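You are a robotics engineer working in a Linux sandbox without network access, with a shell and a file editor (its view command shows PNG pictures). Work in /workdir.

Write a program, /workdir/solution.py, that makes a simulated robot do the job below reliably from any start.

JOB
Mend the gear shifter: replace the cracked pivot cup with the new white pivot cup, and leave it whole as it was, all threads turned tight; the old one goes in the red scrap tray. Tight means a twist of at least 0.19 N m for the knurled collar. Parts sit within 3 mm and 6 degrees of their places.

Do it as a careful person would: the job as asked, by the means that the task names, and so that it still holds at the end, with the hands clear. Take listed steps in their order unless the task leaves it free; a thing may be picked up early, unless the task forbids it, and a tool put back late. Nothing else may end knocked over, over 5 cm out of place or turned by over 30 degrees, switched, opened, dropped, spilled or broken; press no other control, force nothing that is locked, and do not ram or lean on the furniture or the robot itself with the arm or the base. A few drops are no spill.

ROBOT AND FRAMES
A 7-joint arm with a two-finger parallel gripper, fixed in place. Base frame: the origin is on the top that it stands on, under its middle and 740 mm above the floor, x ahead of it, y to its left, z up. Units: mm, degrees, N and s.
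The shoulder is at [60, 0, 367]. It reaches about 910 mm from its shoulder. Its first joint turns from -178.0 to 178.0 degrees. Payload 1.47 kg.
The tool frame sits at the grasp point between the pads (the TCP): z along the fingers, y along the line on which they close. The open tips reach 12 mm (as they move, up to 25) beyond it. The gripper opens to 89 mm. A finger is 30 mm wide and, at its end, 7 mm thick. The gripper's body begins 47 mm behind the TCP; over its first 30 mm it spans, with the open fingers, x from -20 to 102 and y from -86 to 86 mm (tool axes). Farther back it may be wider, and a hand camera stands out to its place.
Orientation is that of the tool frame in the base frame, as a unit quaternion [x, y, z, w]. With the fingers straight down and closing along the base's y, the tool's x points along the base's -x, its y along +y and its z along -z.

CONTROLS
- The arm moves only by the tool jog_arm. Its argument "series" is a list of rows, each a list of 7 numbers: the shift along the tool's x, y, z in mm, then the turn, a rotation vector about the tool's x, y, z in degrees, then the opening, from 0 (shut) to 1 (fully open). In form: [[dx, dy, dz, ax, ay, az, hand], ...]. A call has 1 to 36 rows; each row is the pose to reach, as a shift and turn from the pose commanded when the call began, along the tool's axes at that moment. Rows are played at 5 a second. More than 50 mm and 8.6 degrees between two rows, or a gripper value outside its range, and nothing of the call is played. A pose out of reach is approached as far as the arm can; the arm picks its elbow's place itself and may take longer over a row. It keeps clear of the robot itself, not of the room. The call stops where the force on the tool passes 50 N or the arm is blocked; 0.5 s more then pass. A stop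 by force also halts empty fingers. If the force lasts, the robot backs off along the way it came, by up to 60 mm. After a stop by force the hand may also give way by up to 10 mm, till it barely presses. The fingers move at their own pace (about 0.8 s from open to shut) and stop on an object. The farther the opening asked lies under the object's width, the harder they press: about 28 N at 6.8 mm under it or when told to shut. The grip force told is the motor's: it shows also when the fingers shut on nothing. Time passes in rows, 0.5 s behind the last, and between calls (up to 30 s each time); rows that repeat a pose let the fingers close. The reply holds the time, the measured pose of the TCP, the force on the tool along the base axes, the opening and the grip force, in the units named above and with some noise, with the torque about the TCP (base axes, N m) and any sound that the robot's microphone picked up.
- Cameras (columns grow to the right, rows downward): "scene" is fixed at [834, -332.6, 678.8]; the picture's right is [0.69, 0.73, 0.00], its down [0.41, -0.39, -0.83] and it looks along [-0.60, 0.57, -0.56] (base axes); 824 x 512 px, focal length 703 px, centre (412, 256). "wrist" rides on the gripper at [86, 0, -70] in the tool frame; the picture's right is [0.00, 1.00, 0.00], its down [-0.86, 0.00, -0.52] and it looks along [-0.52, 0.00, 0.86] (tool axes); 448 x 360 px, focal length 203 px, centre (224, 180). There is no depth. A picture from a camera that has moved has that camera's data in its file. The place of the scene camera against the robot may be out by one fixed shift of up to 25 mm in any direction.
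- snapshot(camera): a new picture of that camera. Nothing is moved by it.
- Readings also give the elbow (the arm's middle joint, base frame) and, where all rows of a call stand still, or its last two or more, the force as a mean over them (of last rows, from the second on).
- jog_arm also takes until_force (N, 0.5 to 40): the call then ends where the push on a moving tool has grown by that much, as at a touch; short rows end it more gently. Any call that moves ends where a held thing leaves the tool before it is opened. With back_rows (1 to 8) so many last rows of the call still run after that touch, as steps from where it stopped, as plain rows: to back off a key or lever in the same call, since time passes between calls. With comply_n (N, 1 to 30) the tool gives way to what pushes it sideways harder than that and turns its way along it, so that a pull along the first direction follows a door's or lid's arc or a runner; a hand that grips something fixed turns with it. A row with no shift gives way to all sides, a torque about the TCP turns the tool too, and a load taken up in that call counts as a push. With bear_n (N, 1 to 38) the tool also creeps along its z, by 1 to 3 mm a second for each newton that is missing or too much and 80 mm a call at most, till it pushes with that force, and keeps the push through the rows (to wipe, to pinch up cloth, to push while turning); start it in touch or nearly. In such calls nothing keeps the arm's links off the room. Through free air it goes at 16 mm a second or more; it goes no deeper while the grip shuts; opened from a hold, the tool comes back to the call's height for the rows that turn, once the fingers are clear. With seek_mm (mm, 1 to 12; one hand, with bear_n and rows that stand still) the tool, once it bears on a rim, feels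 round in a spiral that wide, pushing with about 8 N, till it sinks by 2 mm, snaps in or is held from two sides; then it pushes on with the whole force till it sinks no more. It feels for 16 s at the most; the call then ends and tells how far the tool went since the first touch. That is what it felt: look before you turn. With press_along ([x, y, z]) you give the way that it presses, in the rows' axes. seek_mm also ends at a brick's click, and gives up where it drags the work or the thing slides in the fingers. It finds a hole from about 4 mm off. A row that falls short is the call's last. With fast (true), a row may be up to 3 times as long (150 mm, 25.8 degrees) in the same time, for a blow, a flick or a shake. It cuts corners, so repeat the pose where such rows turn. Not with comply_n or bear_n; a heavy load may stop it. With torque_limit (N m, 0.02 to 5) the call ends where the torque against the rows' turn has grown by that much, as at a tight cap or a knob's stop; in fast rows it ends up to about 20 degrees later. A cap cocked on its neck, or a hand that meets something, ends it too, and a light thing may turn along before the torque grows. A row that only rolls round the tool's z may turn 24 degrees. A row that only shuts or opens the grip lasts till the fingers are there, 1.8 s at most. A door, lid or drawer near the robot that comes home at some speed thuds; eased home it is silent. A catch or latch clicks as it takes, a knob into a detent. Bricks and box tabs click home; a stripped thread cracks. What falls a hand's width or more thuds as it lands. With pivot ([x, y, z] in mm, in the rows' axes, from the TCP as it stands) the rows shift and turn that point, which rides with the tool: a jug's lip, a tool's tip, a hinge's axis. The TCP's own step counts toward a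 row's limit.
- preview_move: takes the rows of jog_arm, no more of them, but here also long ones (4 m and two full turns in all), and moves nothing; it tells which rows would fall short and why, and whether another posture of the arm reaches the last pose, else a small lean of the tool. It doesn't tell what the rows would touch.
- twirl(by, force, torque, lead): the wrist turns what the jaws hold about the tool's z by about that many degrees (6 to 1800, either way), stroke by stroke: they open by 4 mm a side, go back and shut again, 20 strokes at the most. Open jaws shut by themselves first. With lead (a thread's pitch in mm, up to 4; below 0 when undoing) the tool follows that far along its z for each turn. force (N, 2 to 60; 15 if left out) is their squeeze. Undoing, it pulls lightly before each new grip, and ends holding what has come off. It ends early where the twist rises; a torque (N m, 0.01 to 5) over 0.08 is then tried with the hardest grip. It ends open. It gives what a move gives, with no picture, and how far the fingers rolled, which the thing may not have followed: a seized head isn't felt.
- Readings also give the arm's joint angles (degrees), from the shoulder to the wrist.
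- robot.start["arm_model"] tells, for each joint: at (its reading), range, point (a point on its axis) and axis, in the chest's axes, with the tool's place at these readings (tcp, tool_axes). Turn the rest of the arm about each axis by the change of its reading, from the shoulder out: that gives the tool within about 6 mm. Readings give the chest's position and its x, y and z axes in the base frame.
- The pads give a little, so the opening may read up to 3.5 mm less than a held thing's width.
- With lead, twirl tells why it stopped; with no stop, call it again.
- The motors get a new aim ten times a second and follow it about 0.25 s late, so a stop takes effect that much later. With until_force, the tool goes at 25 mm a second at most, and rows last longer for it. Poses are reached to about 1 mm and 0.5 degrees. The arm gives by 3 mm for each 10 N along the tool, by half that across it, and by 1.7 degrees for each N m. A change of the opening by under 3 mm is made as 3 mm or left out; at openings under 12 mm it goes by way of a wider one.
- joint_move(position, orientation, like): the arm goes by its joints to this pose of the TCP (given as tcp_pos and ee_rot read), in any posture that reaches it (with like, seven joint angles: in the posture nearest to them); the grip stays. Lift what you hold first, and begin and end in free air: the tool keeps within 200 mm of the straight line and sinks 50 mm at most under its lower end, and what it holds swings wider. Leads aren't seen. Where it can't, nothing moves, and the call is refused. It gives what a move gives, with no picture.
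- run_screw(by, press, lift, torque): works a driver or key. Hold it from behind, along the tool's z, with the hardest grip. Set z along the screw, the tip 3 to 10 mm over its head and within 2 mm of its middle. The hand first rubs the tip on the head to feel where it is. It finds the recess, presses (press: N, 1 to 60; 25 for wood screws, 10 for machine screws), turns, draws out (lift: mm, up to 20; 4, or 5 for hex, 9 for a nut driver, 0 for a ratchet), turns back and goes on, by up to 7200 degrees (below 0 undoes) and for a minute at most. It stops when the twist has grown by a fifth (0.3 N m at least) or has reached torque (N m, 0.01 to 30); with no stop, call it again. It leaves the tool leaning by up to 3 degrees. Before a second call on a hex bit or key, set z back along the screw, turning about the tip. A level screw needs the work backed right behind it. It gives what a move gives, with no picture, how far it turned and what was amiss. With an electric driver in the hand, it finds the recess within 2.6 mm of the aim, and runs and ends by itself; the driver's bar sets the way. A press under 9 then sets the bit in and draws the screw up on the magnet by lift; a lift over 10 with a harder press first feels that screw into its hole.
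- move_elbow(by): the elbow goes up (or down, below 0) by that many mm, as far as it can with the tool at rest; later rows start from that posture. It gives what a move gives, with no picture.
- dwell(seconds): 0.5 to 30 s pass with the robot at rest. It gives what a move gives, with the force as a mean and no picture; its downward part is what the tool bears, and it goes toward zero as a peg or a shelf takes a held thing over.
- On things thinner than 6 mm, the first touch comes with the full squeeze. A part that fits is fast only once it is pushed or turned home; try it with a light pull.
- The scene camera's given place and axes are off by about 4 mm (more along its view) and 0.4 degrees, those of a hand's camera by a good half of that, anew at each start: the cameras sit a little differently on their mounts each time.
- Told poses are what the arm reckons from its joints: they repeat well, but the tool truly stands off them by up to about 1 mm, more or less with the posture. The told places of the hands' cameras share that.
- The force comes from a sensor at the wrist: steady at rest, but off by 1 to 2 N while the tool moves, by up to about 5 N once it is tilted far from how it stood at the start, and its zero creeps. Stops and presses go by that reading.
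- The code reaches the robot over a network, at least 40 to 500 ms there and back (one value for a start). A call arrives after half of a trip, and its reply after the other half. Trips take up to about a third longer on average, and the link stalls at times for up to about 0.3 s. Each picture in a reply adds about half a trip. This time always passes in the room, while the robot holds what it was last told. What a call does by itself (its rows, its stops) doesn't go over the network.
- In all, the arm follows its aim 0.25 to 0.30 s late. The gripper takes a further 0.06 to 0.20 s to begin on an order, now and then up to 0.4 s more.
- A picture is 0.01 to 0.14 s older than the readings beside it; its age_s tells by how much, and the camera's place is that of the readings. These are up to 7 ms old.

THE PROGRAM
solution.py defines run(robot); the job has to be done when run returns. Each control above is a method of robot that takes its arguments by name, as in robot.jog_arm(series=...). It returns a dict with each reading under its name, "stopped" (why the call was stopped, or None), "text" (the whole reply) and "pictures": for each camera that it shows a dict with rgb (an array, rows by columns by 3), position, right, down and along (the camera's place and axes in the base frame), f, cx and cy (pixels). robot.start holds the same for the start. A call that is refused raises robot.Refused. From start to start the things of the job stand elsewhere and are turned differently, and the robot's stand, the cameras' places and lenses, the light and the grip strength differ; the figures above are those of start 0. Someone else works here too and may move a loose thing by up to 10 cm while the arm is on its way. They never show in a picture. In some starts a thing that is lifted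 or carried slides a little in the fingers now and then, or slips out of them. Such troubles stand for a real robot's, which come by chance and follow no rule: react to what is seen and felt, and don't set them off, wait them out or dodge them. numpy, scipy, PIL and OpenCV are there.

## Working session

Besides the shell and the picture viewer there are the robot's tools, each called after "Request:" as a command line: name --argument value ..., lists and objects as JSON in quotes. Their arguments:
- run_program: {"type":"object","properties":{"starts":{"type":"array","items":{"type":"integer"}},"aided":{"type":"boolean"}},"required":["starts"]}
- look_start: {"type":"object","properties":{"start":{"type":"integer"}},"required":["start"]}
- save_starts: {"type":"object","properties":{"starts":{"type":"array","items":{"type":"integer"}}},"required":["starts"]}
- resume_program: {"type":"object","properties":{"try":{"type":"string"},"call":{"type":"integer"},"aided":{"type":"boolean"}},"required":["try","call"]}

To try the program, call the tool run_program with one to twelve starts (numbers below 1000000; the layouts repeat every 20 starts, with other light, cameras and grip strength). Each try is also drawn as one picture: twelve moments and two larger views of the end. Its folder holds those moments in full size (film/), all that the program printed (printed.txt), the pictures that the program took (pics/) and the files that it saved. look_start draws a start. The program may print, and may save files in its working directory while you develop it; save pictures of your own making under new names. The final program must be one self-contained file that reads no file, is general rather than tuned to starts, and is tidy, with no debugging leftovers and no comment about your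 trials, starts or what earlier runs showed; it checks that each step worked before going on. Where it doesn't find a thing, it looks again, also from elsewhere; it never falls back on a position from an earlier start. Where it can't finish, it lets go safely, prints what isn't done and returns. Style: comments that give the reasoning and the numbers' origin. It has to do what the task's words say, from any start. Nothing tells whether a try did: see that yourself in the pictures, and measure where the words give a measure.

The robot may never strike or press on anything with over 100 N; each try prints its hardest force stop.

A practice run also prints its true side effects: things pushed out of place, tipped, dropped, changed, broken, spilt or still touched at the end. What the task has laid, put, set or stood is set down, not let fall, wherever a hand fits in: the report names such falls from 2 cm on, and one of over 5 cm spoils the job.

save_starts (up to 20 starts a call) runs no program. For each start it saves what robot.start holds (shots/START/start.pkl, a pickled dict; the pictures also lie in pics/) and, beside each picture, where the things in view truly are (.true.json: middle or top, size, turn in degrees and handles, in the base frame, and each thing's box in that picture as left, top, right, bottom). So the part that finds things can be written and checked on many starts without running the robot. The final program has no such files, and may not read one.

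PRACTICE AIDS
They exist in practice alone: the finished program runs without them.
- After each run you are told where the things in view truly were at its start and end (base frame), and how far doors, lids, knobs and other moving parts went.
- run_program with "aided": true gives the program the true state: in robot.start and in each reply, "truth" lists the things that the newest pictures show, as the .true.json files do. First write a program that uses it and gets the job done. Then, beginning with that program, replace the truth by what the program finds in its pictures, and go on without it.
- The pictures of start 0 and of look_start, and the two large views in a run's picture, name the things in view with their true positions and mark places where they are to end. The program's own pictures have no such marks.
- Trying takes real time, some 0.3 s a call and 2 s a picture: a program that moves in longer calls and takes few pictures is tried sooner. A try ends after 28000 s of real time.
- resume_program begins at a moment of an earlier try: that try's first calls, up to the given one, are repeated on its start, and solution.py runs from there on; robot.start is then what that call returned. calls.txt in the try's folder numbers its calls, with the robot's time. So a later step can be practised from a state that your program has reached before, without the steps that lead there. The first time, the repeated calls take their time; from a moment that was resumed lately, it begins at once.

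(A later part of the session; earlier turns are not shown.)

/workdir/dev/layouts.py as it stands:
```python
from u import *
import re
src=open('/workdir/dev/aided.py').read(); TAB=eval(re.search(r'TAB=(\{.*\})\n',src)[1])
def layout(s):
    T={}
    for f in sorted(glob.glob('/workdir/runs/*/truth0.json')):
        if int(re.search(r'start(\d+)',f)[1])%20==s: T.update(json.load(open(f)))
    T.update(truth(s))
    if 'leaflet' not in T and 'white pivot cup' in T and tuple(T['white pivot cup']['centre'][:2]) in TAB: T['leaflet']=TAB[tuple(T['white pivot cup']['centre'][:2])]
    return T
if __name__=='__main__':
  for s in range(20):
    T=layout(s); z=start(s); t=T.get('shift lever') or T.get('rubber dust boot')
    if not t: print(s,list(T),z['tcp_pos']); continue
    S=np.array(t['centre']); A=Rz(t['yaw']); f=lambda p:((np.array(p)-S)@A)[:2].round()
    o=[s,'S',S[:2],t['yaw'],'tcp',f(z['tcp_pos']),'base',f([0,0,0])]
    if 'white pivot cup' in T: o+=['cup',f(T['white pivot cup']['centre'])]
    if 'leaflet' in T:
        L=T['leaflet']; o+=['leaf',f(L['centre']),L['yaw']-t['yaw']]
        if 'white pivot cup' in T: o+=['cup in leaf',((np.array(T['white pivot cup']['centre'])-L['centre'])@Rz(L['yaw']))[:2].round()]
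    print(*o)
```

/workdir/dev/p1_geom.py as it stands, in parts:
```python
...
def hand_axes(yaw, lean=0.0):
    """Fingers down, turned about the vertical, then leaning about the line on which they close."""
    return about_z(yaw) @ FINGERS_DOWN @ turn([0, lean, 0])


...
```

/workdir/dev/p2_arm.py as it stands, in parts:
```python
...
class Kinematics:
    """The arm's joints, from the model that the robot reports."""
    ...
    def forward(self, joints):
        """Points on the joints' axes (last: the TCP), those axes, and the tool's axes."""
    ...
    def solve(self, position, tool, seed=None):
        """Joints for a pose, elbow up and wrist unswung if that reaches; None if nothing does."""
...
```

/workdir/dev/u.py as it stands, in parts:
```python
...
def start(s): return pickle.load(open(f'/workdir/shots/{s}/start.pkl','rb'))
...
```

View /workdir/dev/a.png

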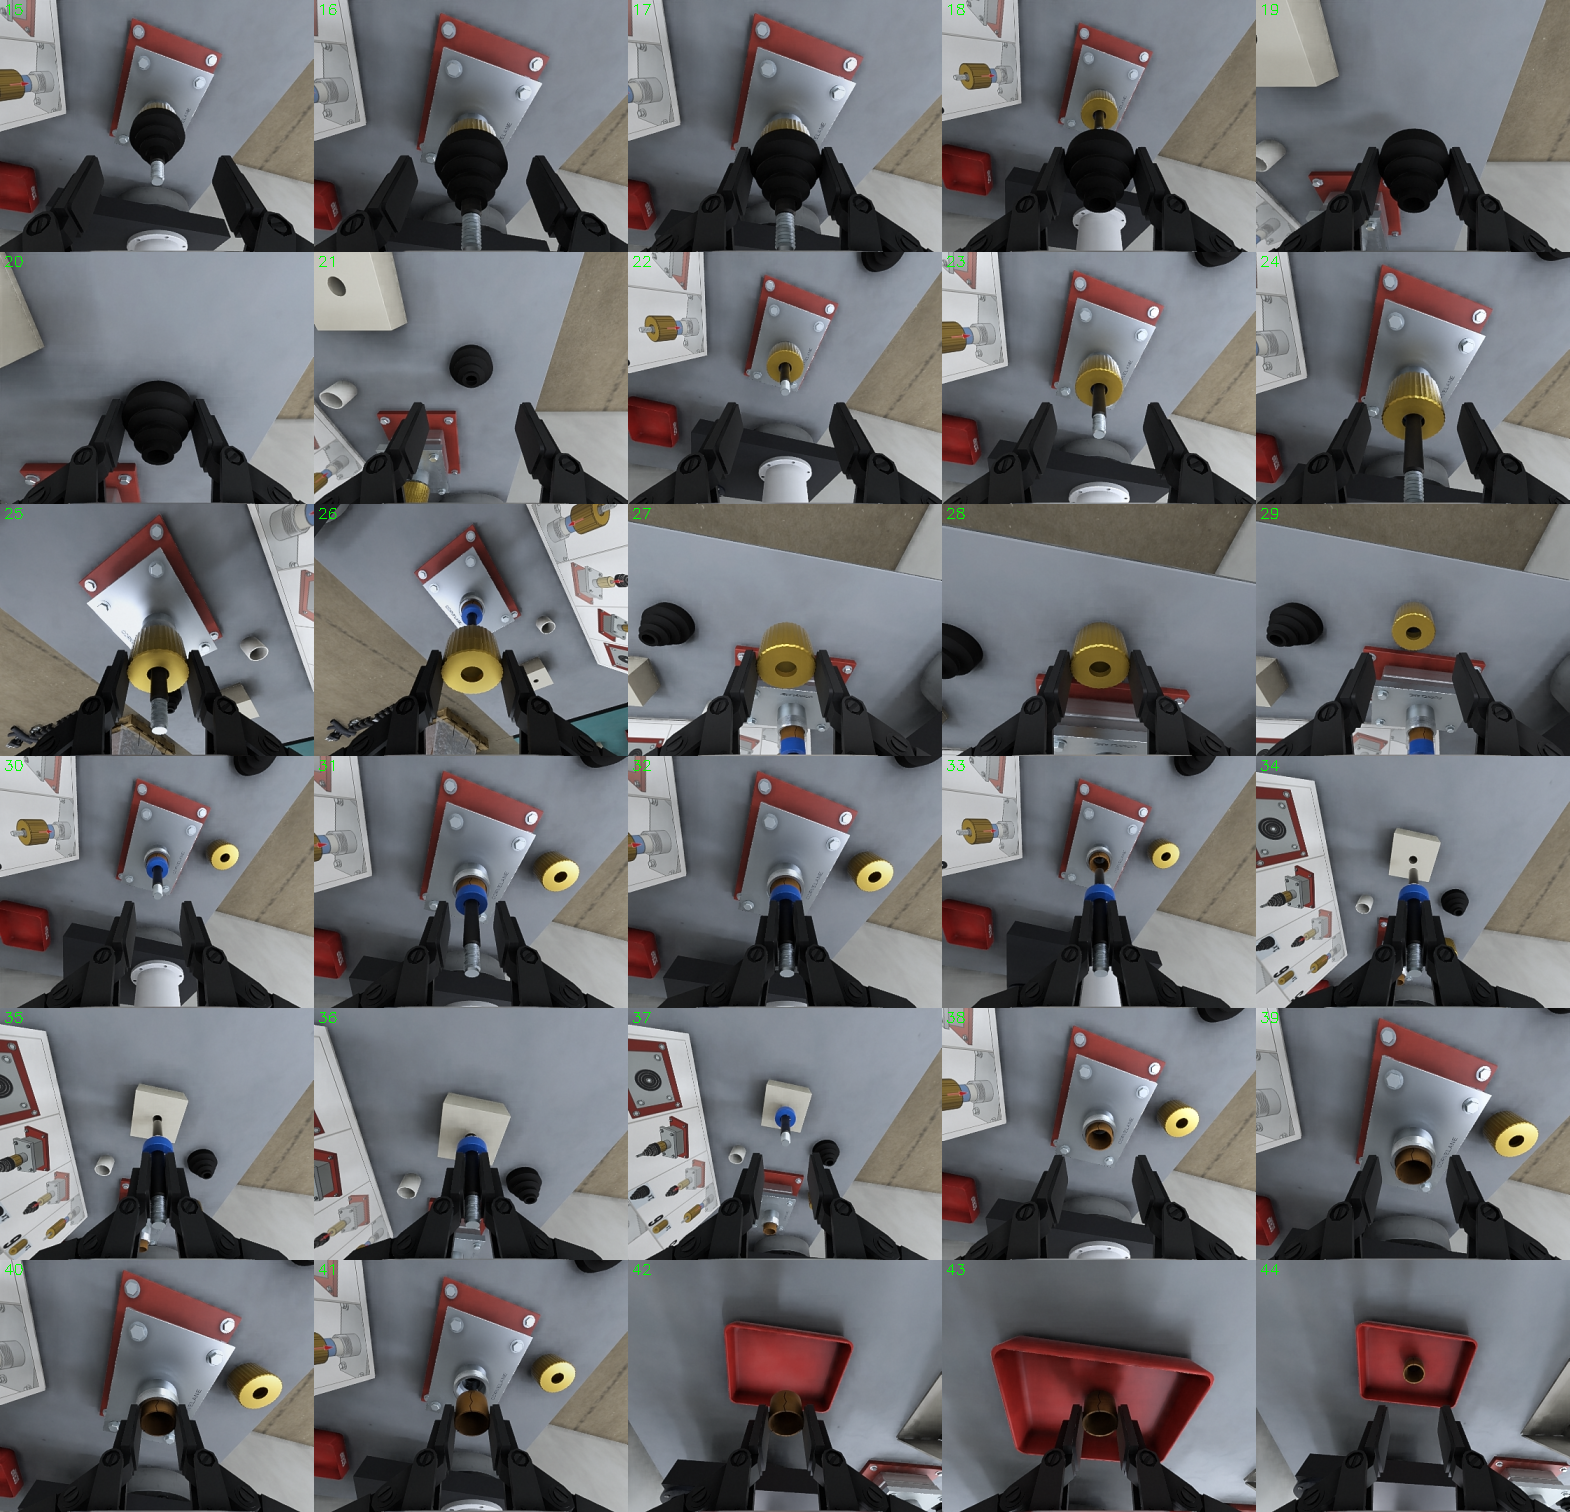

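```bash
cd /workdir/dev; grep -v '^#[0-9]* snap' ../runs/009_start21/printed.txt | cut -c1-250 | sed -n 131,300p; grep -h "short by" ../runs/*/printed.txt ../runs/*/log.txt | cut -c1-700
```

```text
      T blue seat ring [600.0, 110.0, 67.0] -6.0 1 [61.0, 73.0]
#127 jog_a  t 208.3 [600.1, 109.9, 190.3] yaw -168.3 lean 0.1 0.0 F [0.06, 0.19, 0.02] Tz -0.02 w 55.9 0.1 q [11, 25, 0, 108, 0, 48, 0]
#128 jog_a  t 211.2 [330.1, 90.1, 189.7] yaw -161.7 lean -0.1 0.1 F [0.0, 0.2, 0.1] Tz -0.02 w 55.9 0.1 q [15, -23, 4, 164, 2, 38, -2]
ik [ 18. -23.   0. 164.   0.  38.   0.]
#129 joint  t 212.1 [330.1, 89.9, 189.7] yaw -161.7 lean -0.1 -0.0 F [0.0, 0.2, -0.1] Tz -0.02 w 55.9 0.0 q [17, -23, 1, 164, 1, 38, 0]
#130 jog_a  t 213.0 [330.3, 90.2, 160.0] yaw -161.6 lean -0.1 -0.1 F [0.0, 0.0, -0.2] Tz -0.02 w 55.9 0.0 q [17, -16, 2, 166, 1, 30, 0]
#132 jog_a {'until_force': 4} t 215.9 [329.8, 90.1, 111.3] yaw -161.7 lean -0.1 -0.1 F [-0.2, 0.5, 0.1] Tz -0.02 w 55.9 0.1 q [17, -4, 2, 166, 0, 17, 0]
#134 jog_a  t 217.7 [329.7, 90.1, 111.5] yaw -161.7 lean -0.1 -0.0 F [-0.24, 0.51, 0.52] Tz -0.03 w 30.0 27.8 q [17, -4, 2, 167, 0, 17, 0]
#136 jog_a  t 220.2 [330.1, 90.1, 149.9] yaw -161.7 lean -0.1 -0.0 F [0.1, 0.4, 0.0] Tz -0.02 w 30.0 28.1 q [17, -14, 2, 166, 1, 28, 0]
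      T cracked pivot cup [330.0, 90.0, 119.0] 0.0 0 [104.0, 134.0]
choose [ 10. 360.  49.] (35.0, np.float64(77.39708847016558), 0, 0)
#138 jog_a  t 222.1 [329.5, 90.0, 224.6] yaw -161.7 lean -0.1 -0.1 F [-0.4, 0.1, -0.1] Tz -0.03 w 30.0 28.4 q [17, -29, 2, 162, 1, 47, 0]
#139 jog_a  t 226.5 [9.8, 360.0, 224.5] yaw -82.0 lean -0.1 0.1 F [-0.1, 0.2, -0.2] Tz -0.04 w 30.0 27.7 q [61, -14, 37, 147, 12, 44, -9]
ik [ 98. -11.   0. 147.   0.  44.   0.]
#140 joint  t 228.0 [10.2, 359.9, 224.8] yaw -82.1 lean 0.1 -0.2 F [0.0, 0.3, -0.3] Tz -0.02 w 30.0 27.7 q [95, -11, 3, 147, 1, 44, -1]
#141 jog_a  t 229.5 [10.2, 359.2, 129.8] yaw -82.1 lean 0.1 -0.2 F [0.0, -0.1, -0.3] Tz -0.04 w 30.0 27.4 q [94, 4, 4, 151, 0, 25, 0]
      T cracked pivot cup [11.0, 360.0, 99.0] 80.0 0 [84.0, 113.0]
#143 jog_a  t 231.0 [9.7, 359.6, 64.6] yaw -82.1 lean 0.1 -0.1 F [0.0, 0.2, 0.1] Tz -0.02 w 30.0 27.8 q [94, 18, 3, 150, -4, 12, 3]
#144 jog_a {'until_force': 3} t 233.6 [10.4, 360.3, 49.4] yaw -82.1 lean 0.1 -0.2 F [0.0, 0.3, 0.8] Tz -0.03 w 30.0 27.8 q [94, 21, 2, 149, -5, 10, 3] stopped in row 10: the force on the tool changed by as much as was asked; the commanded pose now li
      T cracked pivot cup [11.0, 360.0, 19.0] 80.0 0 [4.0, 33.0]
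#146 jog_a  t 235.5 [10.3, 360.3, 49.3] yaw -82.1 lean 0.1 -0.2 F [-0.21, 0.25, 0.01] Tz -0.03 w 42.0 0.0 q [94, 21, 2, 149, -5, 10, 3]
#147 jog_a  t 237.0 [10.1, 359.6, 140.0] yaw -82.1 lean -0.0 0.2 F [-0.3, 0.2, -0.3] Tz -0.02 w 42.0 0.1 q [91, 2, 7, 151, 0, 27, 0]
      T cracked pivot cup [11.0, 360.0, 19.0] 79.0 0 [4.0, 33.0]
#149 jog_a  t 238.7 [10.1, 359.8, 139.8] yaw -82.1 lean 0.0 0.0 F [-0.26, 0.24, -0.13] Tz -0.02 w 55.9 0.3 q [91, 2, 7, 151, 0, 27, 0]
choose [471. 189.  44.] (np.float64(25.241581625587692), np.float64(34.24158162558769), 135, 0)
#150 jog_a  t 241.1 [9.8, 359.9, 315.7] yaw -82.1 lean -0.0 0.2 F [-0.3, 0.4, 0.1] Tz -0.03 w 55.9 0.1 q [92, -20, 5, 139, 2, 61, -2]
#151 jog_a  t 247.1 [470.9, 189.0, 315.2] yaw 69.8 lean -0.2 -0.3 F [0.0, 0.1, -0.1] Tz -0.03 w 55.9 0.1 q [38, -3, -13, 122, 0, 61, 135]
ik [ 25.  -2.   0. 122.   0.  61. 135.]
#152 joint  t 248.4 [470.8, 189.0, 315.0] yaw 69.9 lean -0.2 -0.3 F [0.1, 0.1, -0.1] Tz -0.03 w 55.9 0.0 q [38, -3, -13, 122, 0, 61, 135]
#153 jog_a  t 250.7 [471.5, 188.6, 104.1] yaw 69.9 lean 0.1 -0.1 F [0.1, 0.5, -0.1] Tz -0.02 w 55.9 0.1 q [35, 21, -10, 132, 8, 27, 129]
#155 jog_a  t 252.0 [471.1, 189.0, 64.1] yaw 69.9 lean 0.1 -0.1 F [-0.5, -0.2, 0.0] Tz -0.02 w 55.9 0.1 q [34, 28, -8, 132, 10, 21, 127]
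#157 jog_a {'until_force': 4} t 253.7 [470.6, 188.9, 44.2] yaw 69.9 lean 0.1 -0.1 F [-0.4, 0.3, -0.2] Tz -0.02 w 55.9 0.1 q [33, 31, -7, 131, 11, 18, 126]
#159 jog_a  t 255.6 [470.3, 188.8, 44.1] yaw 69.9 lean 0.1 -0.1 F [-0.22, 0.32, 0.04] Tz -0.03 w 29.5 27.8 q [33, 31, -7, 131, 11, 18, 126]
      T white pivot cup [471.0, 189.0, 15.0] 18.0 0 [0.0, 29.0]
#161 jog_a  t 256.9 [470.8, 188.6, 99.8] yaw 69.9 lean 0.1 -0.1 F [-0.1, 0.2, -0.3] Tz -0.03 w 29.5 28.3 q [36, 22, -10, 132, 9, 26, 128]
      T white pivot cup [471.0, 189.0, 71.0] 18.0 0 [56.0, 85.0]
#163 jog_a  t 258.3 [471.2, 189.1, 164.8] yaw 69.9 lean 0.1 -0.1 F [0.1, 0.3, -0.3] Tz -0.03 w 29.5 28.5 q [38, 12, -13, 132, 4, 36, 132]
#164 jog_a  t 262.4 [330.2, 89.9, 164.7] yaw -161.7 lean -0.0 0.2 F [0.3, 0.1, 0.0] Tz -0.03 w 29.5 28.1 q [32, -18, -16, 166, -9, 32, 7]
ik [ 18. -17.   0. 166.   0.  32.   0.]
#165 joint  t 263.6 [330.2, 90.0, 164.7] yaw -161.7 lean -0.0 0.2 F [0.0, 0.3, 0.0] Tz -0.02 w 29.5 27.9 q [18, -18, 0, 166, 0, 32, 0]
      T white pivot cup [329.0, 90.0, 136.0] 147.0 0 [121.0, 150.0]
#167 jog_a  t 264.9 [329.6, 89.8, 139.7] yaw -161.7 lean -0.0 0.2 F [-0.2, 0.3, -0.2] Tz -0.03 w 29.5 27.7 q [18, -12, 0, 167, 0, 25, 0]
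      T white pivot cup [329.0, 89.0, 110.0] 147.0 0 [96.0, 125.0]
#169 jog_a {'until_force': 5} t 269.2 [330.6, 90.4, 109.8] yaw -161.7 lean 0.1 0.1 F [0.1, 1.2, 0.6] Tz -0.02 w 29.5 28.1 q [18, -3, 0, 167, 0, 16, 0] stopped in row 17: the force on the tool changed by as much as was asked; the commanded pose now li
      T white pivot cup [330.0, 90.0, 81.0] 147.0 0 [66.0, 95.0]
#171 jog_a  t 270.9 [330.2, 89.4, 110.0] yaw -161.7 lean 0.1 0.1 F [-0.12, 0.55, 0.0] Tz -0.03 w 49.9 0.1 q [18, -3, 0, 167, 0, 16, 0]
#172 jog_a  t 272.0 [329.8, 89.6, 160.4] yaw -161.7 lean -0.0 0.2 F [-0.2, -0.1, -0.5] Tz -0.04 w 49.9 0.1 q [18, -17, 0, 166, 0, 30, 0]
#174 jog_a  t 273.7 [329.9, 89.7, 160.1] yaw -161.7 lean -0.0 0.2 F [-0.22, -0.06, -0.2] Tz -0.04 w 37.9 0.0 q [18, -16, 0, 166, 0, 30, 0]
choose [600. 109. 109.] (35.0, np.float64(43.99333333333334), 0, 0)
#175 jog_a  t 275.1 [329.5, 89.9, 208.1] yaw -161.7 lean -0.0 0.2 F [0.0, 0.2, -0.2] Tz -0.02 w 37.9 0.0 q [18, -26, 0, 163, 0, 43, 0]
#176 jog_a  t 277.8 [600.2, 109.1, 208.4] yaw -168.7 lean -0.1 -0.2 F [-0.2, 0.4, 0.0] Tz -0.03 w 37.9 0.1 q [14, 23, -2, 107, 1, 50, 0]
ik [ 11.  23.   0. 107.   0.  50.   0.]
#177 joint  t 278.8 [600.2, 108.9, 208.3] yaw -168.7 lean -0.1 -0.1 F [-0.2, 0.0, -0.1] Tz -0.02 w 37.9 0.0 q [11, 23, 0, 107, 0, 50, 0]
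#179 jog_a  t 280.0 [600.4, 109.1, 167.5] yaw -168.7 lean -0.1 -0.1 F [0.0, 0.4, -0.2] Tz -0.02 w 37.9 0.0 q [11, 27, 0, 108, 0, 45, 0]
#181 jog_a {'until_force': 4} t 283.3 [600.2, 109.0, 109.2] yaw -168.7 lean -0.1 -0.1 F [-0.2, 0.3, -0.3] Tz -0.03 w 37.9 0.0 q [11, 34, 0, 109, 0, 37, 0]
#183 jog_a  t 285.0 [600.1, 109.4, 109.2] yaw -168.7 lean 0.1 -0.1 F [-0.34, 1.05, -0.02] Tz -0.02 w 12.0 27.7 q [11, 34, 1, 109, 0, 37, 0]
      T shift lever [600.0, 109.0, 68.0] -7.0 1 [4.0, 133.0]
      T blue seat ring [600.0, 109.0, 67.0] -7.0 1 [61.0, 73.0]
#185 jog_a  t 287.5 [600.1, 108.9, 170.5] yaw -168.6 lean -0.1 -0.1 F [-0.1, 0.6, -1.8] Tz -0.03 w 12.0 27.5 q [11, 27, 0, 108, 0, 45, 0]
      T shift lever [600.0, 108.0, 129.0] -7.0 0 [65.0, 194.0]
      T blue seat ring [600.0, 108.0, 128.0] -7.0 0 [122.0, 134.0]
      T lever holder [600.0, 109.0, 20.0] 0.0 0 [0.0, 40.0]
#187 jog_a  t 288.8 [599.4, 108.7, 219.8] yaw -168.6 lean -0.1 -0.2 F [-0.2, 0.3, -1.8] Tz -0.02 w 12.0 28.2 q [11, 22, 1, 106, 0, 52, 0]
#188 jog_a  t 291.5 [329.2, 90.1, 219.1] yaw -161.5 lean -0.1 -0.4 F [0.0, 0.6, -1.8] Tz -0.02 w 12.0 27.7 q [15, -28, 4, 162, 2, 46, -2]
ik [ 18. -28.   0. 162.   0.  46.   0.]
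#189 joint  t 292.4 [330.1, 89.8, 219.8] yaw -161.5 lean -0.1 -0.4 F [0.0, 0.5, -1.7] Tz -0.02 w 12.0 27.5 q [17, -28, 2, 162, 1, 46, -1]
      T shift lever [330.0, 89.0, 178.0] 4.0 1 [114.0, 243.0]
      T blue seat ring [330.0, 89.0, 177.0] 4.0 1 [171.0, 183.0]
#191 jog_a {'until_force': 5} t 298.9 [330.7, 90.3, 143.3] yaw -161.5 lean 0.0 -0.2 F [0.0, 0.3, 0.3] Tz -0.02 w 12.0 28.1 q [16, -12, 2, 166, 1, 26, -1] stopped in row 28: the force on the tool changed by as much as was asked; the commanded pose now
      T shift lever [330.0, 90.0, 102.0] 4.0 1 [37.0, 166.0]
      T blue seat ring [331.0, 90.0, 101.0] 4.0 0 [95.0, 107.0]
#193 jog_a  t 300.6 [330.7, 90.3, 143.3] yaw -161.5 lean 0.0 -0.2 F [-0.03, 0.08, 0.21] Tz -0.01 w 37.9 0.1 q [16, -12, 2, 166, 1, 26, -1]
#194 jog_a  t 301.9 [329.8, 90.3, 215.0] yaw -161.5 lean -0.1 0.1 F [-0.1, 0.3, -0.3] Tz -0.02 w 37.9 0.1 q [17, -27, 2, 163, 1, 44, -1]
#196 jog_a  t 303.6 [329.9, 90.2, 214.7] yaw -161.5 lean -0.1 -0.0 F [-0.23, 0.36, -0.37] Tz -0.03 w 76.1 0.1 q [16, -27, 2, 163, 1, 44, -1]
choose [360. -30.  47.] (30.0, np.float64(36.865806027698426), 75, 0)
#197 jog_a  t 307.1 [359.8, -30.4, 214.9] yaw 99.0 lean -0.1 -0.3 F [-0.2, 0.3, -0.4] Tz -0.02 w 76.1 0.1 q [-13, -23, 7, 160, 5, 44, 72]
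ik [ -6. -23.   0. 160.   0.  43.  75.]
#198 joint  t 308.1 [359.9, -30.1, 214.9] yaw 99.1 lean -0.1 -0.2 F [-0.2, 0.3, -0.3] Tz -0.02 w 76.1 0.0 q [-8, -23, 2, 160, 2, 44, 74]
#199 jog_a  t 309.6 [359.7, -29.9, 111.0] yaw 99.2 lean 0.1 -0.1 F [-0.6, 0.4, -0.1] Tz -0.03 w 76.1 0.1 q [-9, -1, 3, 163, 0, 18, 75]
#201 jog_a  t 310.8 [360.2, -30.0, 70.9] yaw 99.2 lean 0.1 -0.1 F [-0.2, 0.3, 0.2] Tz -0.02 w 76.1 0.1 q [-8, 10, 2, 162, -2, 8, 76]
#203 jog_a {'until_force': 4} t 312.7 [359.9, -30.1, 46.9] yaw 99.2 lean 0.1 -0.1 F [-0.2, 0.2, -0.2] Tz -0.03 w 76.1 0.1 q [-7, 17, 1, 161, -2, 2, 77]
#205 jog_a  t 315.1 [360.2, -30.3, 47.0] yaw 99.2 lean 0.1 -0.1 F [-0.35, 0.36, 0.43] Tz -0.02 w 49.9 28.1 q [-7, 16, 1, 161, -2, 2, 77]
      T knurled collar [360.0, -31.0, 18.0] -129.0 0 [0.0, 36.0]
#207 jog_a  t 316.5 [359.9, -29.6, 99.8] yaw 99.2 lean 0.1 -0.1 F [-0.3, 0.0, -0.7] Tz -0.02 w 49.9 27.8 q [-8, 2, 3, 163, 0, 15, 75]
      T knurled collar [360.0, -30.0, 71.0] -129.0 0 [52.0, 89.0]
#209 jog_a  t 318.4 [359.7, -29.9, 235.5] yaw 99.2 lean 0.2 0.0 F [-0.1, 0.3, -0.7] Tz -0.03 w 49.9 27.4 q [-6, -26, 1, 158, 0, 48, 75]
#210 jog_a  t 321.8 [330.3, 90.2, 235.4] yaw -161.7 lean 0.3 -0.2 F [-0.3, 0.3, -0.9] Tz -0.04 w 49.9 27.7 q [22, -30, -4, 160, -2, 50, 2]
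ik [ 18. -30.   0. 161.   0.  49.   0.]
#211 joint  t 322.8 [330.0, 89.9, 234.7] yaw -161.8 lean 0.1 -0.2 F [-0.1, 0.2, -1.1] Tz -0.04 w 49.9 27.8 q [19, -30, 0, 161, 0, 49, 0]
      T knurled collar [329.0, 90.0, 206.0] -30.0 0 [187.0, 224.0]
#213 jog_a  t 325.0 [330.3, 89.8, 234.5] yaw -33.9 lean -0.1 -0.1 F [-0.2, 0.6, -0.8] Tz -0.03 w 49.9 27.8 q [42, -33, -25, 160, -17, 51, -114]
      T knurled collar [330.0, 90.0, 206.0] 98.0 0 [188.0, 224.0]
#215 jog_a {'until_force': 5} t 331.7 [330.1, 90.3, 129.6] yaw -33.9 lean -0.1 0.0 F [-0.2, 0.6, 0.3] Tz -0.03 w 49.9 27.8 q [47, -10, -32, 166, -13, 22, -118] stopped in row 29: the force on the tool changed by as much as was asked; the commanded po
      T knurled collar [330.0, 90.0, 100.0] 98.0 0 [82.0, 118.0]
#217 jog_a  t 332.8 [330.1, 90.3, 129.6] yaw -33.9 lean -0.1 -0.1 F [-0.4, 0.4, 0.1] Tz -0.04 w 49.9 27.7 q [46, -10, -32, 166, -13, 22, -118]
#218 jog_a {'torque_limit': 0.2} t 336.1 [330.2, 90.7, 128.7] yaw 70.5 lean -0.1 0.1 F [1.0, 2.9, -0.8] Tz 0.0 w 49.9 28.1 q [11, -8, 9, 166, 3, 22, 126]
#219 jog_a  t 337.3 [329.8, 89.7, 127.4] yaw 70.5 lean -0.1 0.1 F [0.06, 0.77, -0.12] Tz -0.03 w 61.9 0.1 q [11, -8, 8, 166, 3, 22, 126]
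#220 jog_a  t 340.7 [330.0, 89.7, 127.6] yaw -33.6 lean 0.1 -0.1 F [-0.1, 0.4, -0.1] Tz -0.03 w 61.9 0.1 q [44, -9, -28, 166, -12, 22, -120]
#221 jog_a  t 342.7 [330.3, 90.2, 128.0] yaw -33.4 lean -0.1 -0.2 F [0.58, 2.57, -0.07] Tz -0.05 w 49.9 27.7 q [44, -9, -28, 166, -12, 22, -120]
#222 jog_a {'torque_limit': 0.2} t 346.0 [330.1, 90.8, 126.9] yaw 70.3 lean 0.1 -0.2 F [0.7, 3.3, 0.0] Tz 0.0 w 49.9 27.2 q [14, -8, 5, 167, 2, 21, 127]
#223 jog_a  t 347.5 [329.7, 89.9, 126.8] yaw 70.3 lean 0.1 -0.2 F [0.03, 1.19, -0.17] Tz -0.03 w 61.9 0.1 q [14, -8, 4, 167, 2, 21, 127]
#224 jog_a  t 350.8 [329.6, 89.9, 126.5] yaw -33.4 lean 0.0 0.1 F [-0.3, 0.2, -0.2] Tz -0.03 w 61.9 0.1 q [46, -9, -31, 166, -12, 22, -120]
#225 jog_a  t 352.8 [330.2, 90.4, 127.0] yaw -33.2 lean -0.1 0.1 F [0.31, 2.65, -0.1] Tz -0.04 w 49.7 28.0 q [46, -9, -30, 166, -12, 22, -120]
#226 jog_a {'torque_limit': 0.2} t 356.0 [330.2, 90.8, 126.1] yaw 70.0 lean 0.0 0.0 F [0.4, 2.9, -0.2] Tz 0.01 w 49.7 27.9 q [11, -8, 8, 166, 3, 21, 126]
#227 jog_a  t 357.3 [329.9, 89.8, 125.8] yaw 70.6 lean 0.0 0.0 F [0.02, 0.97, -0.28] Tz -0.03 w 61.9 0.0 q [11, -8, 8, 167, 3, 21, 126]
#228 jog_a  t 360.6 [329.9, 89.7, 125.8] yaw -33.4 lean -0.2 0.1 F [-0.2, 0.3, 0.1] Tz -0.03 w 61.9 0.0 q [43, -9, -28, 167, -11, 21, -121]
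#229 jog_a  t 362.6 [330.4, 90.3, 126.2] yaw -33.4 lean -0.1 -0.1 F [0.38, 2.54, 0.06] Tz -0.05 w 49.7 27.2 q [43, -9, -27, 166, -11, 21, -121]
#230 jog_a {'torque_limit': 0.2} t 365.9 [330.1, 90.7, 125.1] yaw 70.4 lean -0.2 0.0 F [0.4, 3.5, 0.0] Tz 0.01 w 49.7 28.1 q [16, -7, 3, 166, 2, 21, 127]
#231 jog_a  t 367.1 [329.7, 90.0, 125.2] yaw 70.4 lean -0.2 0.0 F [-0.19, 1.03, -0.18] Tz -0.02 w 61.9 0.0 q [16, -8, 3, 166, 1, 21, 127]
#232 jog_a  t 370.5 [329.7, 90.0, 124.9] yaw -33.5 lean -0.3 -0.0 F [-0.2, 0.3, 0.0] Tz -0.03 w 61.9 0.1 q [42, -8, -26, 167, -10, 21, -122]
#233 jog_a  t 372.6 [330.1, 90.4, 125.1] yaw -33.4 lean -0.3 -0.2 F [0.52, 2.77, -0.06] Tz -0.05 w 49.7 27.5 q [42, -8, -26, 167, -10, 21, -122]
#234 jog_a {'torque_limit': 0.2} t 375.8 [330.3, 90.9, 124.0] yaw 70.5 lean -0.1 -0.1 F [0.2, 3.4, -0.4] Tz 0.0 w 49.7 28.0 q [15, -7, 4, 166, 2, 21, 127]
#235 jog_a  t 377.3 [329.7, 89.9, 124.0] yaw 70.4 lean -0.1 -0.1 F [-0.15, 1.0, -0.43] Tz -0.02 w 61.9 0.0 q [15, -7, 4, 167, 2, 21, 127]
#236 jog_a  t 380.6 [330.3, 90.5, 123.7] yaw -33.5 lean 0.0 0.0 F [-0.1, 0.5, -0.1] Tz -0.04 w 61.9 0.0 q [46, -8, -30, 166, -11, 21, -120]
#237 jog_a  t 382.6 [330.3, 90.3, 123.7] yaw -33.6 lean 0.0 0.0 F [0.38, 2.14, -0.38] Tz -0.05 w 49.7 27.4 q [46, -8, -30, 166, -11, 21, -120]
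#238 jog_a {'torque_limit': 0.2} t 385.1 [330.2, 90.6, 123.2] yaw 174.8 lean 0.1 -0.0 F [0.9, 0.4, 0.0] Tz -0.37 w 49.7 27.6 q [26, -7, -8, 166, -2, 20, 25] stopped in row 10: the torque grew by the amount asked; the commanded pose is now the measure
      T knurled collar [330.0, 90.0, 94.0] 104.0 0 [76.0, 112.0]
#240 jog_a  t 386.2 [329.9, 90.6, 123.2] yaw 173.3 lean 0.0 0.2 F [2.4, -2.2, -0.2] Tz 0.31 w 49.7 27.6 q [25, -7, -7, 167, -3, 20, 27]
#241 jog_a  t 387.1 [329.9, 90.6, 123.2] yaw 170.1 lean 0.0 0.2 F [0.3, 0.2, 0.2] Tz 0.31 w 49.7 27.4 q [25, -7, -7, 167, -3, 20, 30]
#242 jog_a  t 387.9 [329.9, 90.6, 123.2] yaw 167.3 lean 0.0 0.2 F [0.3, -0.1, 0.0] Tz 0.32 w 49.7 27.7 q [24, -7, -6, 167, -2, 20, 33]
#243 jog_a  t 388.9 [329.5, 90.8, 123.0] yaw 164.7 lean 0.0 0.2 F [0.0, -0.1, 0.2] Tz 0.46 w 49.9 27.1 q [24, -7, -6, 167, -2, 20, 36]
#244 jog_a  t 389.8 [329.3, 91.0, 122.9] yaw 161.4 lean -0.1 0.2 F [-0.3, -0.4, 0.0] Tz 0.4 w 49.9 27.7 q [24, -7, -6, 167, -2, 20, 39]
#245 jog_a  t 390.7 [329.3, 91.0, 122.9] yaw 158.2 lean 0.0 0.2 F [-0.1, 0.6, -0.1] Tz 0.27 w 49.9 27.6 q [23, -7, -5, 167, -2, 20, 42]
#246 jog_a  t 391.6 [329.3, 91.1, 122.9] yaw 155.3 lean 0.0 0.2 F [-0.4, 0.4, 0.1] Tz 0.3 w 49.7 27.6 q [23, -7, -5, 167, -2, 20, 45]
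#247 jog_a  t 392.4 [329.1, 91.2, 122.9] yaw 152.5 lean 0.1 0.2 F [-0.7, 0.3, 0.3] Tz 0.33 w 49.7 27.6 q [23, -7, -4, 167, -2, 20, 48]
#248 jog_a  t 393.3 [329.9, 90.8, 123.0] yaw 149.1 lean 0.1 0.2 F [1.0, -1.5, -0.1] Tz 0.36 w 49.9 28.1 q [22, -7, -4, 167, -2, 20, 51]
#249 jog_a  t 394.2 [329.5, 91.1, 123.0] yaw 146.0 lean 0.0 0.1 F [-1.0, 0.8, -0.2] Tz 0.24 w 49.9 27.9 q [22, -7, -4, 167, -2, 20, 54]
      T knurled collar [330.0, 90.0, 94.0] 97.0 0 [76.0, 112.0]
#251 jog_a  t 395.9 [329.5, 91.0, 122.9] yaw 145.4 lean 0.0 0.1 F [-0.32, 0.49, -0.15] Tz -0.03 w 70.1 0.1 q [22, -7, -4, 167, -2, 20, 54]
#252 jog_a  t 397.1 [329.8, 90.6, 165.3] yaw 145.4 lean 0.1 0.2 F [-0.5, 0.3, -0.3] Tz -0.04 w 70.1 0.0 q [21, -18, -3, 166, -2, 32, 55]
#254 jog_a  t 398.4 [329.2, 91.1, 215.0] yaw 145.4 lean 0.1 0.3 F [-0.2, 0.3, -0.2] Tz -0.03 w 70.1 0.0 q [21, -27, -2, 163, -2, 44, 55]
#255 jog_a  t 399.7 [329.1, 90.6, 214.9] yaw 145.4 lean -0.0 0.3 F [-0.35, 0.33, -0.25] Tz -0.03 w 83.3 0.1 q [21, -27, -2, 163, -2, 44, 55]
choose [510.   0.  26.] (35.0, np.float64(41.96724913548659), 0, 0)
#256 jog_a  t 402.2 [510.5, 2.5, 214.7] yaw -179.4 lean -0.1 -0.1 F [-0.6, 0.3, 0.1] Tz -0.03 w 83.3 0.1 q [16, 6, -16, 130, 2, 44, -2]
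ik [  0.   5.   0. 130.   0.  44.   0.]
#257 joint  t 403.4 [509.9, 0.2, 214.7] yaw -180.0 lean -0.2 0.0 F [-0.3, 0.4, -0.3] Tz -0.03 w 83.3 0.0 q [1, 5, -1, 130, 0, 44, 0]
#258 jog_a  t 404.9 [510.5, 0.4, 116.9] yaw -180.0 lean -0.1 0.0 F [-0.4, 0.4, 0.0] Tz -0.02 w 83.3 0.0 q [1, 19, -1, 133, 0, 28, 0]
#260 jog_a  t 406.2 [510.1, 0.3, 76.7] yaw -180.0 lean -0.1 0.0 F [-0.3, 0.5, -0.1] Tz -0.03 w 83.3 0.1 q [1, 25, -1, 132, 0, 23, 0]
#262 jog_a {'until_force': 4} t 409.3 [510.0, 0.1, 26.1] yaw -180.0 lean -0.1 0.0 F [-0.3, 0.5, -0.2] Tz -0.03 w 83.3 0.0 q [1, 34, 0, 130, 0, 16, 0]
#264 jog_a  t 411.2 [510.0, -0.0, 26.3] yaw -180.0 lean -0.1 0.0 F [-0.57, 0.46, 0.48] Tz -0.02 w 52.8 4.3 q [1, 34, 0, 130, 0, 16, 0]
      T rubber dust boot [510.0, -1.0, 21.0] -18.0 0 [0.0, 42.0]
#266 jog_a  t 412.7 [509.7, -0.1, 99.6] yaw -179.9 lean -0.2 -0.0 F [-0.4, 0.3, -0.2] Tz -0.03 w 52.8 4.0 q [1, 21, -1, 133, 0, 26, 0]
      T rubber dust boot [510.0, -1.0, 94.0] -18.0 0 [73.0, 116.0]
#268 jog_a  t 414.4 [510.0, 0.1, 214.6] yaw -180.0 lean -0.2 0.0 F [-0.6, 0.4, -0.5] Tz -0.03 w 52.8 4.3 q [1, 5, -1, 130, 0, 44, 0]
#269 jog_a  t 416.6 [330.1, 89.5, 214.6] yaw -161.5 lean 0.0 -0.2 F [-0.3, 0.2, -0.2] Tz -0.02 w 52.8 3.7 q [12, -27, 7, 162, 4, 45, -4]
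ik [ 18. -27.   0. 163.   0.  45.   0.]
#270 joint  t 417.7 [329.8, 89.6, 214.8] yaw -161.5 lean 0.1 -0.3 F [-0.2, 0.4, -0.4] Tz -0.03 w 52.8 4.2 q [18, -27, 1, 162, 0, 45, 0]
      T rubber dust boot [330.0, 90.0, 210.0] 0.0 0 [188.0, 231.0]
#272 jog_a {'until_force': 6} t 424.2 [330.2, 90.2, 137.0] yaw -161.5 lean 0.1 -0.1 F [-0.2, 0.5, -0.4] Tz -0.02 w 52.8 4.0 q [18, -10, 1, 166, 1, 24, 0] stopped in row 28: the force on the tool changed by as much as was asked; the commanded pose now
      T rubber dust boot [330.0, 89.0, 133.0] 1.0 2 [111.0, 156.0]
#274 jog_a  t 426.3 [330.1, 90.1, 137.0] yaw -161.5 lean 0.1 -0.1 F [-0.13, 0.3, -0.26] Tz -0.02 w 79.7 0.1 q [18, -10, 1, 166, 0, 24, 0]
#275 jog_a  t 427.2 [329.9, 89.7, 165.6] yaw -161.5 lean -0.0 0.1 F [0.1, 0.3, -0.1] Tz -0.03 w 79.7 0.1 q [18, -18, 1, 166, 1, 32, -1]
      T rubber dust boot [330.0, 90.0, 121.0] 1.0 0 [100.0, 142.0]
#277 jog_a  t 429.0 [330.2, 90.2, 300.5] yaw -161.5 lean -0.0 0.1 F [-0.1, 0.4, 0.0] Tz -0.03 w 79.7 0.1 q [17, -36, 1, 154, 1, 63, -1]
DONE
cpu 7 snaps 82
fwd t 546.6 p [380.2, 89.4, 123.7] z [-0.002 -0.    -1.   ] yaw 21.1 F [0.5, 0.0, 3.5] T [-0.01, -0.02, 0.05] w 49.9 28.0 q7 175.0 ['out of reach, approached as far as the arm can: row 3 (row 3: joint 7 at its end (1 is at the shoulder); short by 0.0 mm and 1.0 degrees)']
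#153 jog_a  t 261.2 [659.8, -107.1, 489.3] yaw 169.8 lean 0.0 0.1 F [0.1, 0.1, -0.1] Tz -0.01 w 56.1 0.1 q [-5, 43, -19, 27, 14, 110, -4] out of reach, approached as far as the arm can: row 29 (row 29: the arm is stretched; short by 9.0 mm and 1.0 degrees)
#169 jog_a  t 329.9 [723.6, -13.7, 444.0] yaw -164.1 lean -3.3 4.3 F [0.6, -0.8, 0.0] Tz 0.02 w 0.0 0.0 q [2, 52, -13, 20, 9, 103, -19] out of reach, approached as far as the arm can: row 9 (row 9: the arm is stretched; short by 13.0 mm and 0.0 degrees) stops so far: 6, the hardest at 80 N
#170 jog_a  t 331.0 [722.4, -13.9, 444.8] yaw -164.1 lean -3.2 4.1 F [0.5, -0.3, 0.5] Tz 0.0 w 0.0 0.0 q [2, 52, -13, 20, 9, 103, -19] out of reach, approached as far as the arm can: row 1 (row 1: the arm is stretched; short by 44.0 mm and 3.0 degrees) stops so far: 6, the hardest at 80 N
#178 jog_a  t 344.2 [747.6, -33.1, 357.8] yaw -168.2 lean 0.2 1.9 F [-2.6, -1.6, 1.0] Tz -0.01 w 0.0 0.1 q [-2, 58, -5, 25, 5, 96, -16] out of reach, approached as far as the arm can: row 10 (row 10: the arm is stretched; short by 4.0 mm and 0.0 degrees) hardest press of base, trunk or arm so far: 56 N stops so far: 6, the hardest at 80 N
```

```bash
cd /workdir/dev; cat t3.py; python3 t2.py; python3 - <<'E'
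from core import *
K=Kinematics(start(0)); P,A,T_=K.forward(np.array([0,10,0,130,0,40,0.])); print(P.round(),A.round(2),K.low,K.high)
for z in (49,110,200,300,400,480):
    r=760
    while K.solve(np.array([60+r,0,z]),hand_axes(180)) is None: r-=2
    r0=120
    while K.solve(np.array([60+r0,0,z]),hand_axes(180)) is None: r0+=4
    print(z,r,np.hypot(r,z+270-367),K.solve(np.array([60+r,0,z]),hand_axes(180)).round(),r0,K.solve(np.array([60+r0,0,z]),hand_axes(180)).round())
s=start(0); print(s.keys(), s['pictures']['wrist'].keys())
E
```

```text
from core import *
ims=[]
for r,i in (('22',47),('26',47),('26',48),('22',52),('22',53),('29',47)):
    D,T,sh,M,ref=setup('009_start'+r); v=mkview(D[i],M,ref); ims+=[v.raw,(v.colours['pale']*255).astype(np.uint8)]
exec(open('t1.py').read().split('\n')[2])
for r in ('31','34'):
    D,T,sh,M,ref=setup('009_start'+r); V=[mkview(x,M,ref) for x in D[3:9]]
    g=Grid(sh.pose.origin,800,5); P=find_table([v.past([stand]) for v in V],g)
    A=about_z(cv2.minAreaRect(P[:,:2].astype(np.float32))[2]); room=fence(np.vstack([P,stand.points]),A)
    t=Thing('leaflet','pale',LEAFLET_SHAPE,360); t.pose=tpose(T['leaflet']); W=[v.past([stand,sh,t],room) for v in V]; p,m,e=find_standing(t,W,g); o=np.array([v.overlap(t,p) for v in W]); print(sh.pose.local(p.origin),m,e,o)
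    for k in np.argsort(-o[:,1])[:2]: ims.append((draw(V[k],(t,p))*(.5+.5*W[k].free[...,None])).astype(np.uint8))
tile(ims,4)
('boot', 'free', 'S') 34 mean [ 0.17 -0.05  0.    0.76  0.88] sd [0.38 0.3  0.  ] worst [ 0.7   0.84 23.   16.  ] far [ 0.83 -0.17  0.01 23.   81.  ]
('boot', 'free', 'T') 34 mean [0.43 0.26 0.   0.79 0.89] sd [0.37 0.56 0.  ] worst [ 0.81  0.73 33.   75.  ] far [-0.09  1.43 -0.   26.   21.  ]
('boot', 'held', 'S') 12 mean [-0.   -0.   -0.05  0.6   0.44] sd [0.   0.   0.82] worst [ 0.5   0.23 31.   80.  ] far [-0.01 -0.   -2.02 29.   78.  ]
('boot', 'held', 'T') 16 mean [ 0.   -0.   -0.11  0.76  0.46] sd [0.   0.   0.42] worst [ 0.75  0.33 32.   79.  ] far [-0.   -0.   -1.05 26.   78.  ]
('collar', 'free', 'S') 35 mean [-0.38 -0.12  0.    0.69  0.69] sd [0.41 0.32 0.  ] worst [ 0.68  0.6  25.   23.  ] far [-1.11 -0.56  0.   21.   24.  ]
('collar', 'free', 'T') 34 mean [-0.02  0.11  0.    0.76  0.75] sd [0.53 0.47 0.  ] worst [ 0.71  0.68 33.   62.  ] far [ 0.67  1.14  0.   26.   63.  ]
('collar', 'held', 'S') 58 mean [ 0.    0.   -0.71  0.69  0.61] sd [0.   0.   0.59] worst [ 0.65  0.38 21.   25.  ] far [ 0.   -0.   -2.83 31.   25.  ]
('collar', 'held', 'T') 34 mean [-0.    0.   -0.53  0.75  0.65] sd [0.   0.   0.69] worst [ 0.76  0.49 26.   67.  ] far [-0.   -0.01 -2.89 31.   27.  ]
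('lever', 'free', 'S') 26 mean [-0.32 -0.01  0.    0.63  0.67] sd [0.5  0.32 0.  ] worst [ 0.51  0.59 26.   62.  ] far [-1.56 -0.26  0.   21.   31.  ]
('lever', 'free', 'T') 37 mean [-0.03  0.11  0.    0.56  0.68] sd [0.42 0.78 0.  ] worst [ 0.34  0.6  25.   60.  ] far [-0.93  1.93  0.   25.   60.  ]
('lever', 'held', 'S') 34 mean [ 0.    0.   -0.6   0.69  0.53] sd [0.   0.   0.76] worst [ 0.68  0.25 25.   32.  ] far [ 0.01  0.01 -3.59 25.   32.  ]
('lever', 'held', 'T') 44 mean [-0.   -0.   -0.65  0.69  0.49] sd [0.   0.   0.66] worst [ 0.68  0.25 26.   59.  ] far [-0.01 -0.   -2.27 33.   57.  ]
('new', 'free', 'S') 9 mean [-2.37  0.09 -0.01  0.45  0.64] sd [4.01 0.76 0.02] worst [ 0.39  0.28 22.   53.  ] far [-11.51   1.42   0.01  22.    53.  ]
('new', 'free', 'T') 27 mean [-1.55  0.29  0.    0.56  0.78] sd [3.83 0.72 0.01] worst [ 0.27  0.18 26.   47.  ] far [-17.54  -2.64  -0.    22.    47.  ]
('new', 'held', 'S') 29 mean [ 0.   -0.   -0.72  0.46  0.52] sd [0.   0.   1.22] worst [-0.03  0.35 22.   52.  ] far [ 0.01 -0.01 -6.41 26.   52.  ]
('new', 'held', 'T') 18 mean [-0.    0.   -1.61  0.5   0.6 ] sd [0.01 0.01 2.23] worst [ 0.06  0.13 26.   48.  ] far [-0.    0.03 -7.86 22.   48.  ]
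('old', 'free', 'S') 18 mean [-4.47  0.25  0.    0.53  0.39] sd [3.33 0.64 0.01] worst [ 0.53  0.26 29.   39.  ] far [-8.3   0.84  0.02 21.   39.  ]
('old', 'free', 'T') 9 mean [-0.5  -0.03 -0.    0.62  0.77] sd [0.61 0.47 0.  ] worst [ 0.38  0.81 32.   44.  ] far [-1.36 -0.66  0.   25.   44.  ]
('old', 'held', 'S') 18 mean [ 0.    0.01 -6.44  0.59  0.34] sd [0.02 0.02 5.5 ] worst [ 0.47  0.1  26.   40.  ] far [ -0.04   0.05 -16.06  26.    40.  ]
('old', 'held', 'T') 18 mean [-0.   -0.   -0.69  0.64  0.66] sd [0.   0.   0.45] worst [ 0.46  0.48 32.   43.  ] far [-0.   0.  -1.4 31.  42. ]
[[ 60.   0. 367.]
 [ 60.   0. 367.]
 [111.  -0. 655.]
 [163.   0. 646.]
 [442.  -0. 434.]
 [442.  -0. 434.]
 [518.  -0. 337.]
 [518.  -0. 187.]] [[ 0.    0.    1.  ]
 [ 0.    1.    0.  ]
 [ 0.17 -0.    0.98]
 [ 0.    1.   -0.  ]
 [ 0.64 -0.   -0.77]
 [ 0.    1.    0.  ]
 [ 0.    0.   -1.  ]] [-171. -112. -171.    1. -171.  -91. -171.] [171. 114. 171. 177. 171. 174. 171.]
49 720 721.5982261618996 [ 0. 82. -0. 30. -0. 68.  0.] 120 [  23.   13.   -5.  169.  151.    2. -133.]
110 724 724.1167033013394 [ 0. 77. -0. 29. -0. 73.  0.] 196 [-50. -50.  81. 177.  78.  51. -46.]
200 720 727.3300488773992 [ 0. 71. -0. 27. -0. 82.  0.] 164 [ -55. -111.   62.  177.   63.  112.  -52.]
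300 700 728.8408605450163 [ 0. 63. -0. 24. -0. 93.  0.] 120 [  0. -87.   0. 171.   0.  95.   0.]
400 662 728.04738856753 [  0.  54.  -0.  24.  -0. 102.   0.] 120 [  0. -76.   0. 152.   0. 104.   0.]
480 616 725.3585320377779 [  0.  44.  -0.  27.  -0. 109.   0.] 120 [  0. -67.   0. 136.   0. 111.   0.]
dict_keys(['stopped', 'text', 'time', 'tcp_pos', 'ee_rot', 'force', 'wrist_torque', 'grip_width', 'grip_force', 'joint angles', 'elbow', 'chest position', 'chest axes', 'pictures', 'arm_model']) dict_keys(['position', 'right', 'down', 'along', 'f', 'cx', 'cy', 'age_s', 'rgb'])
```

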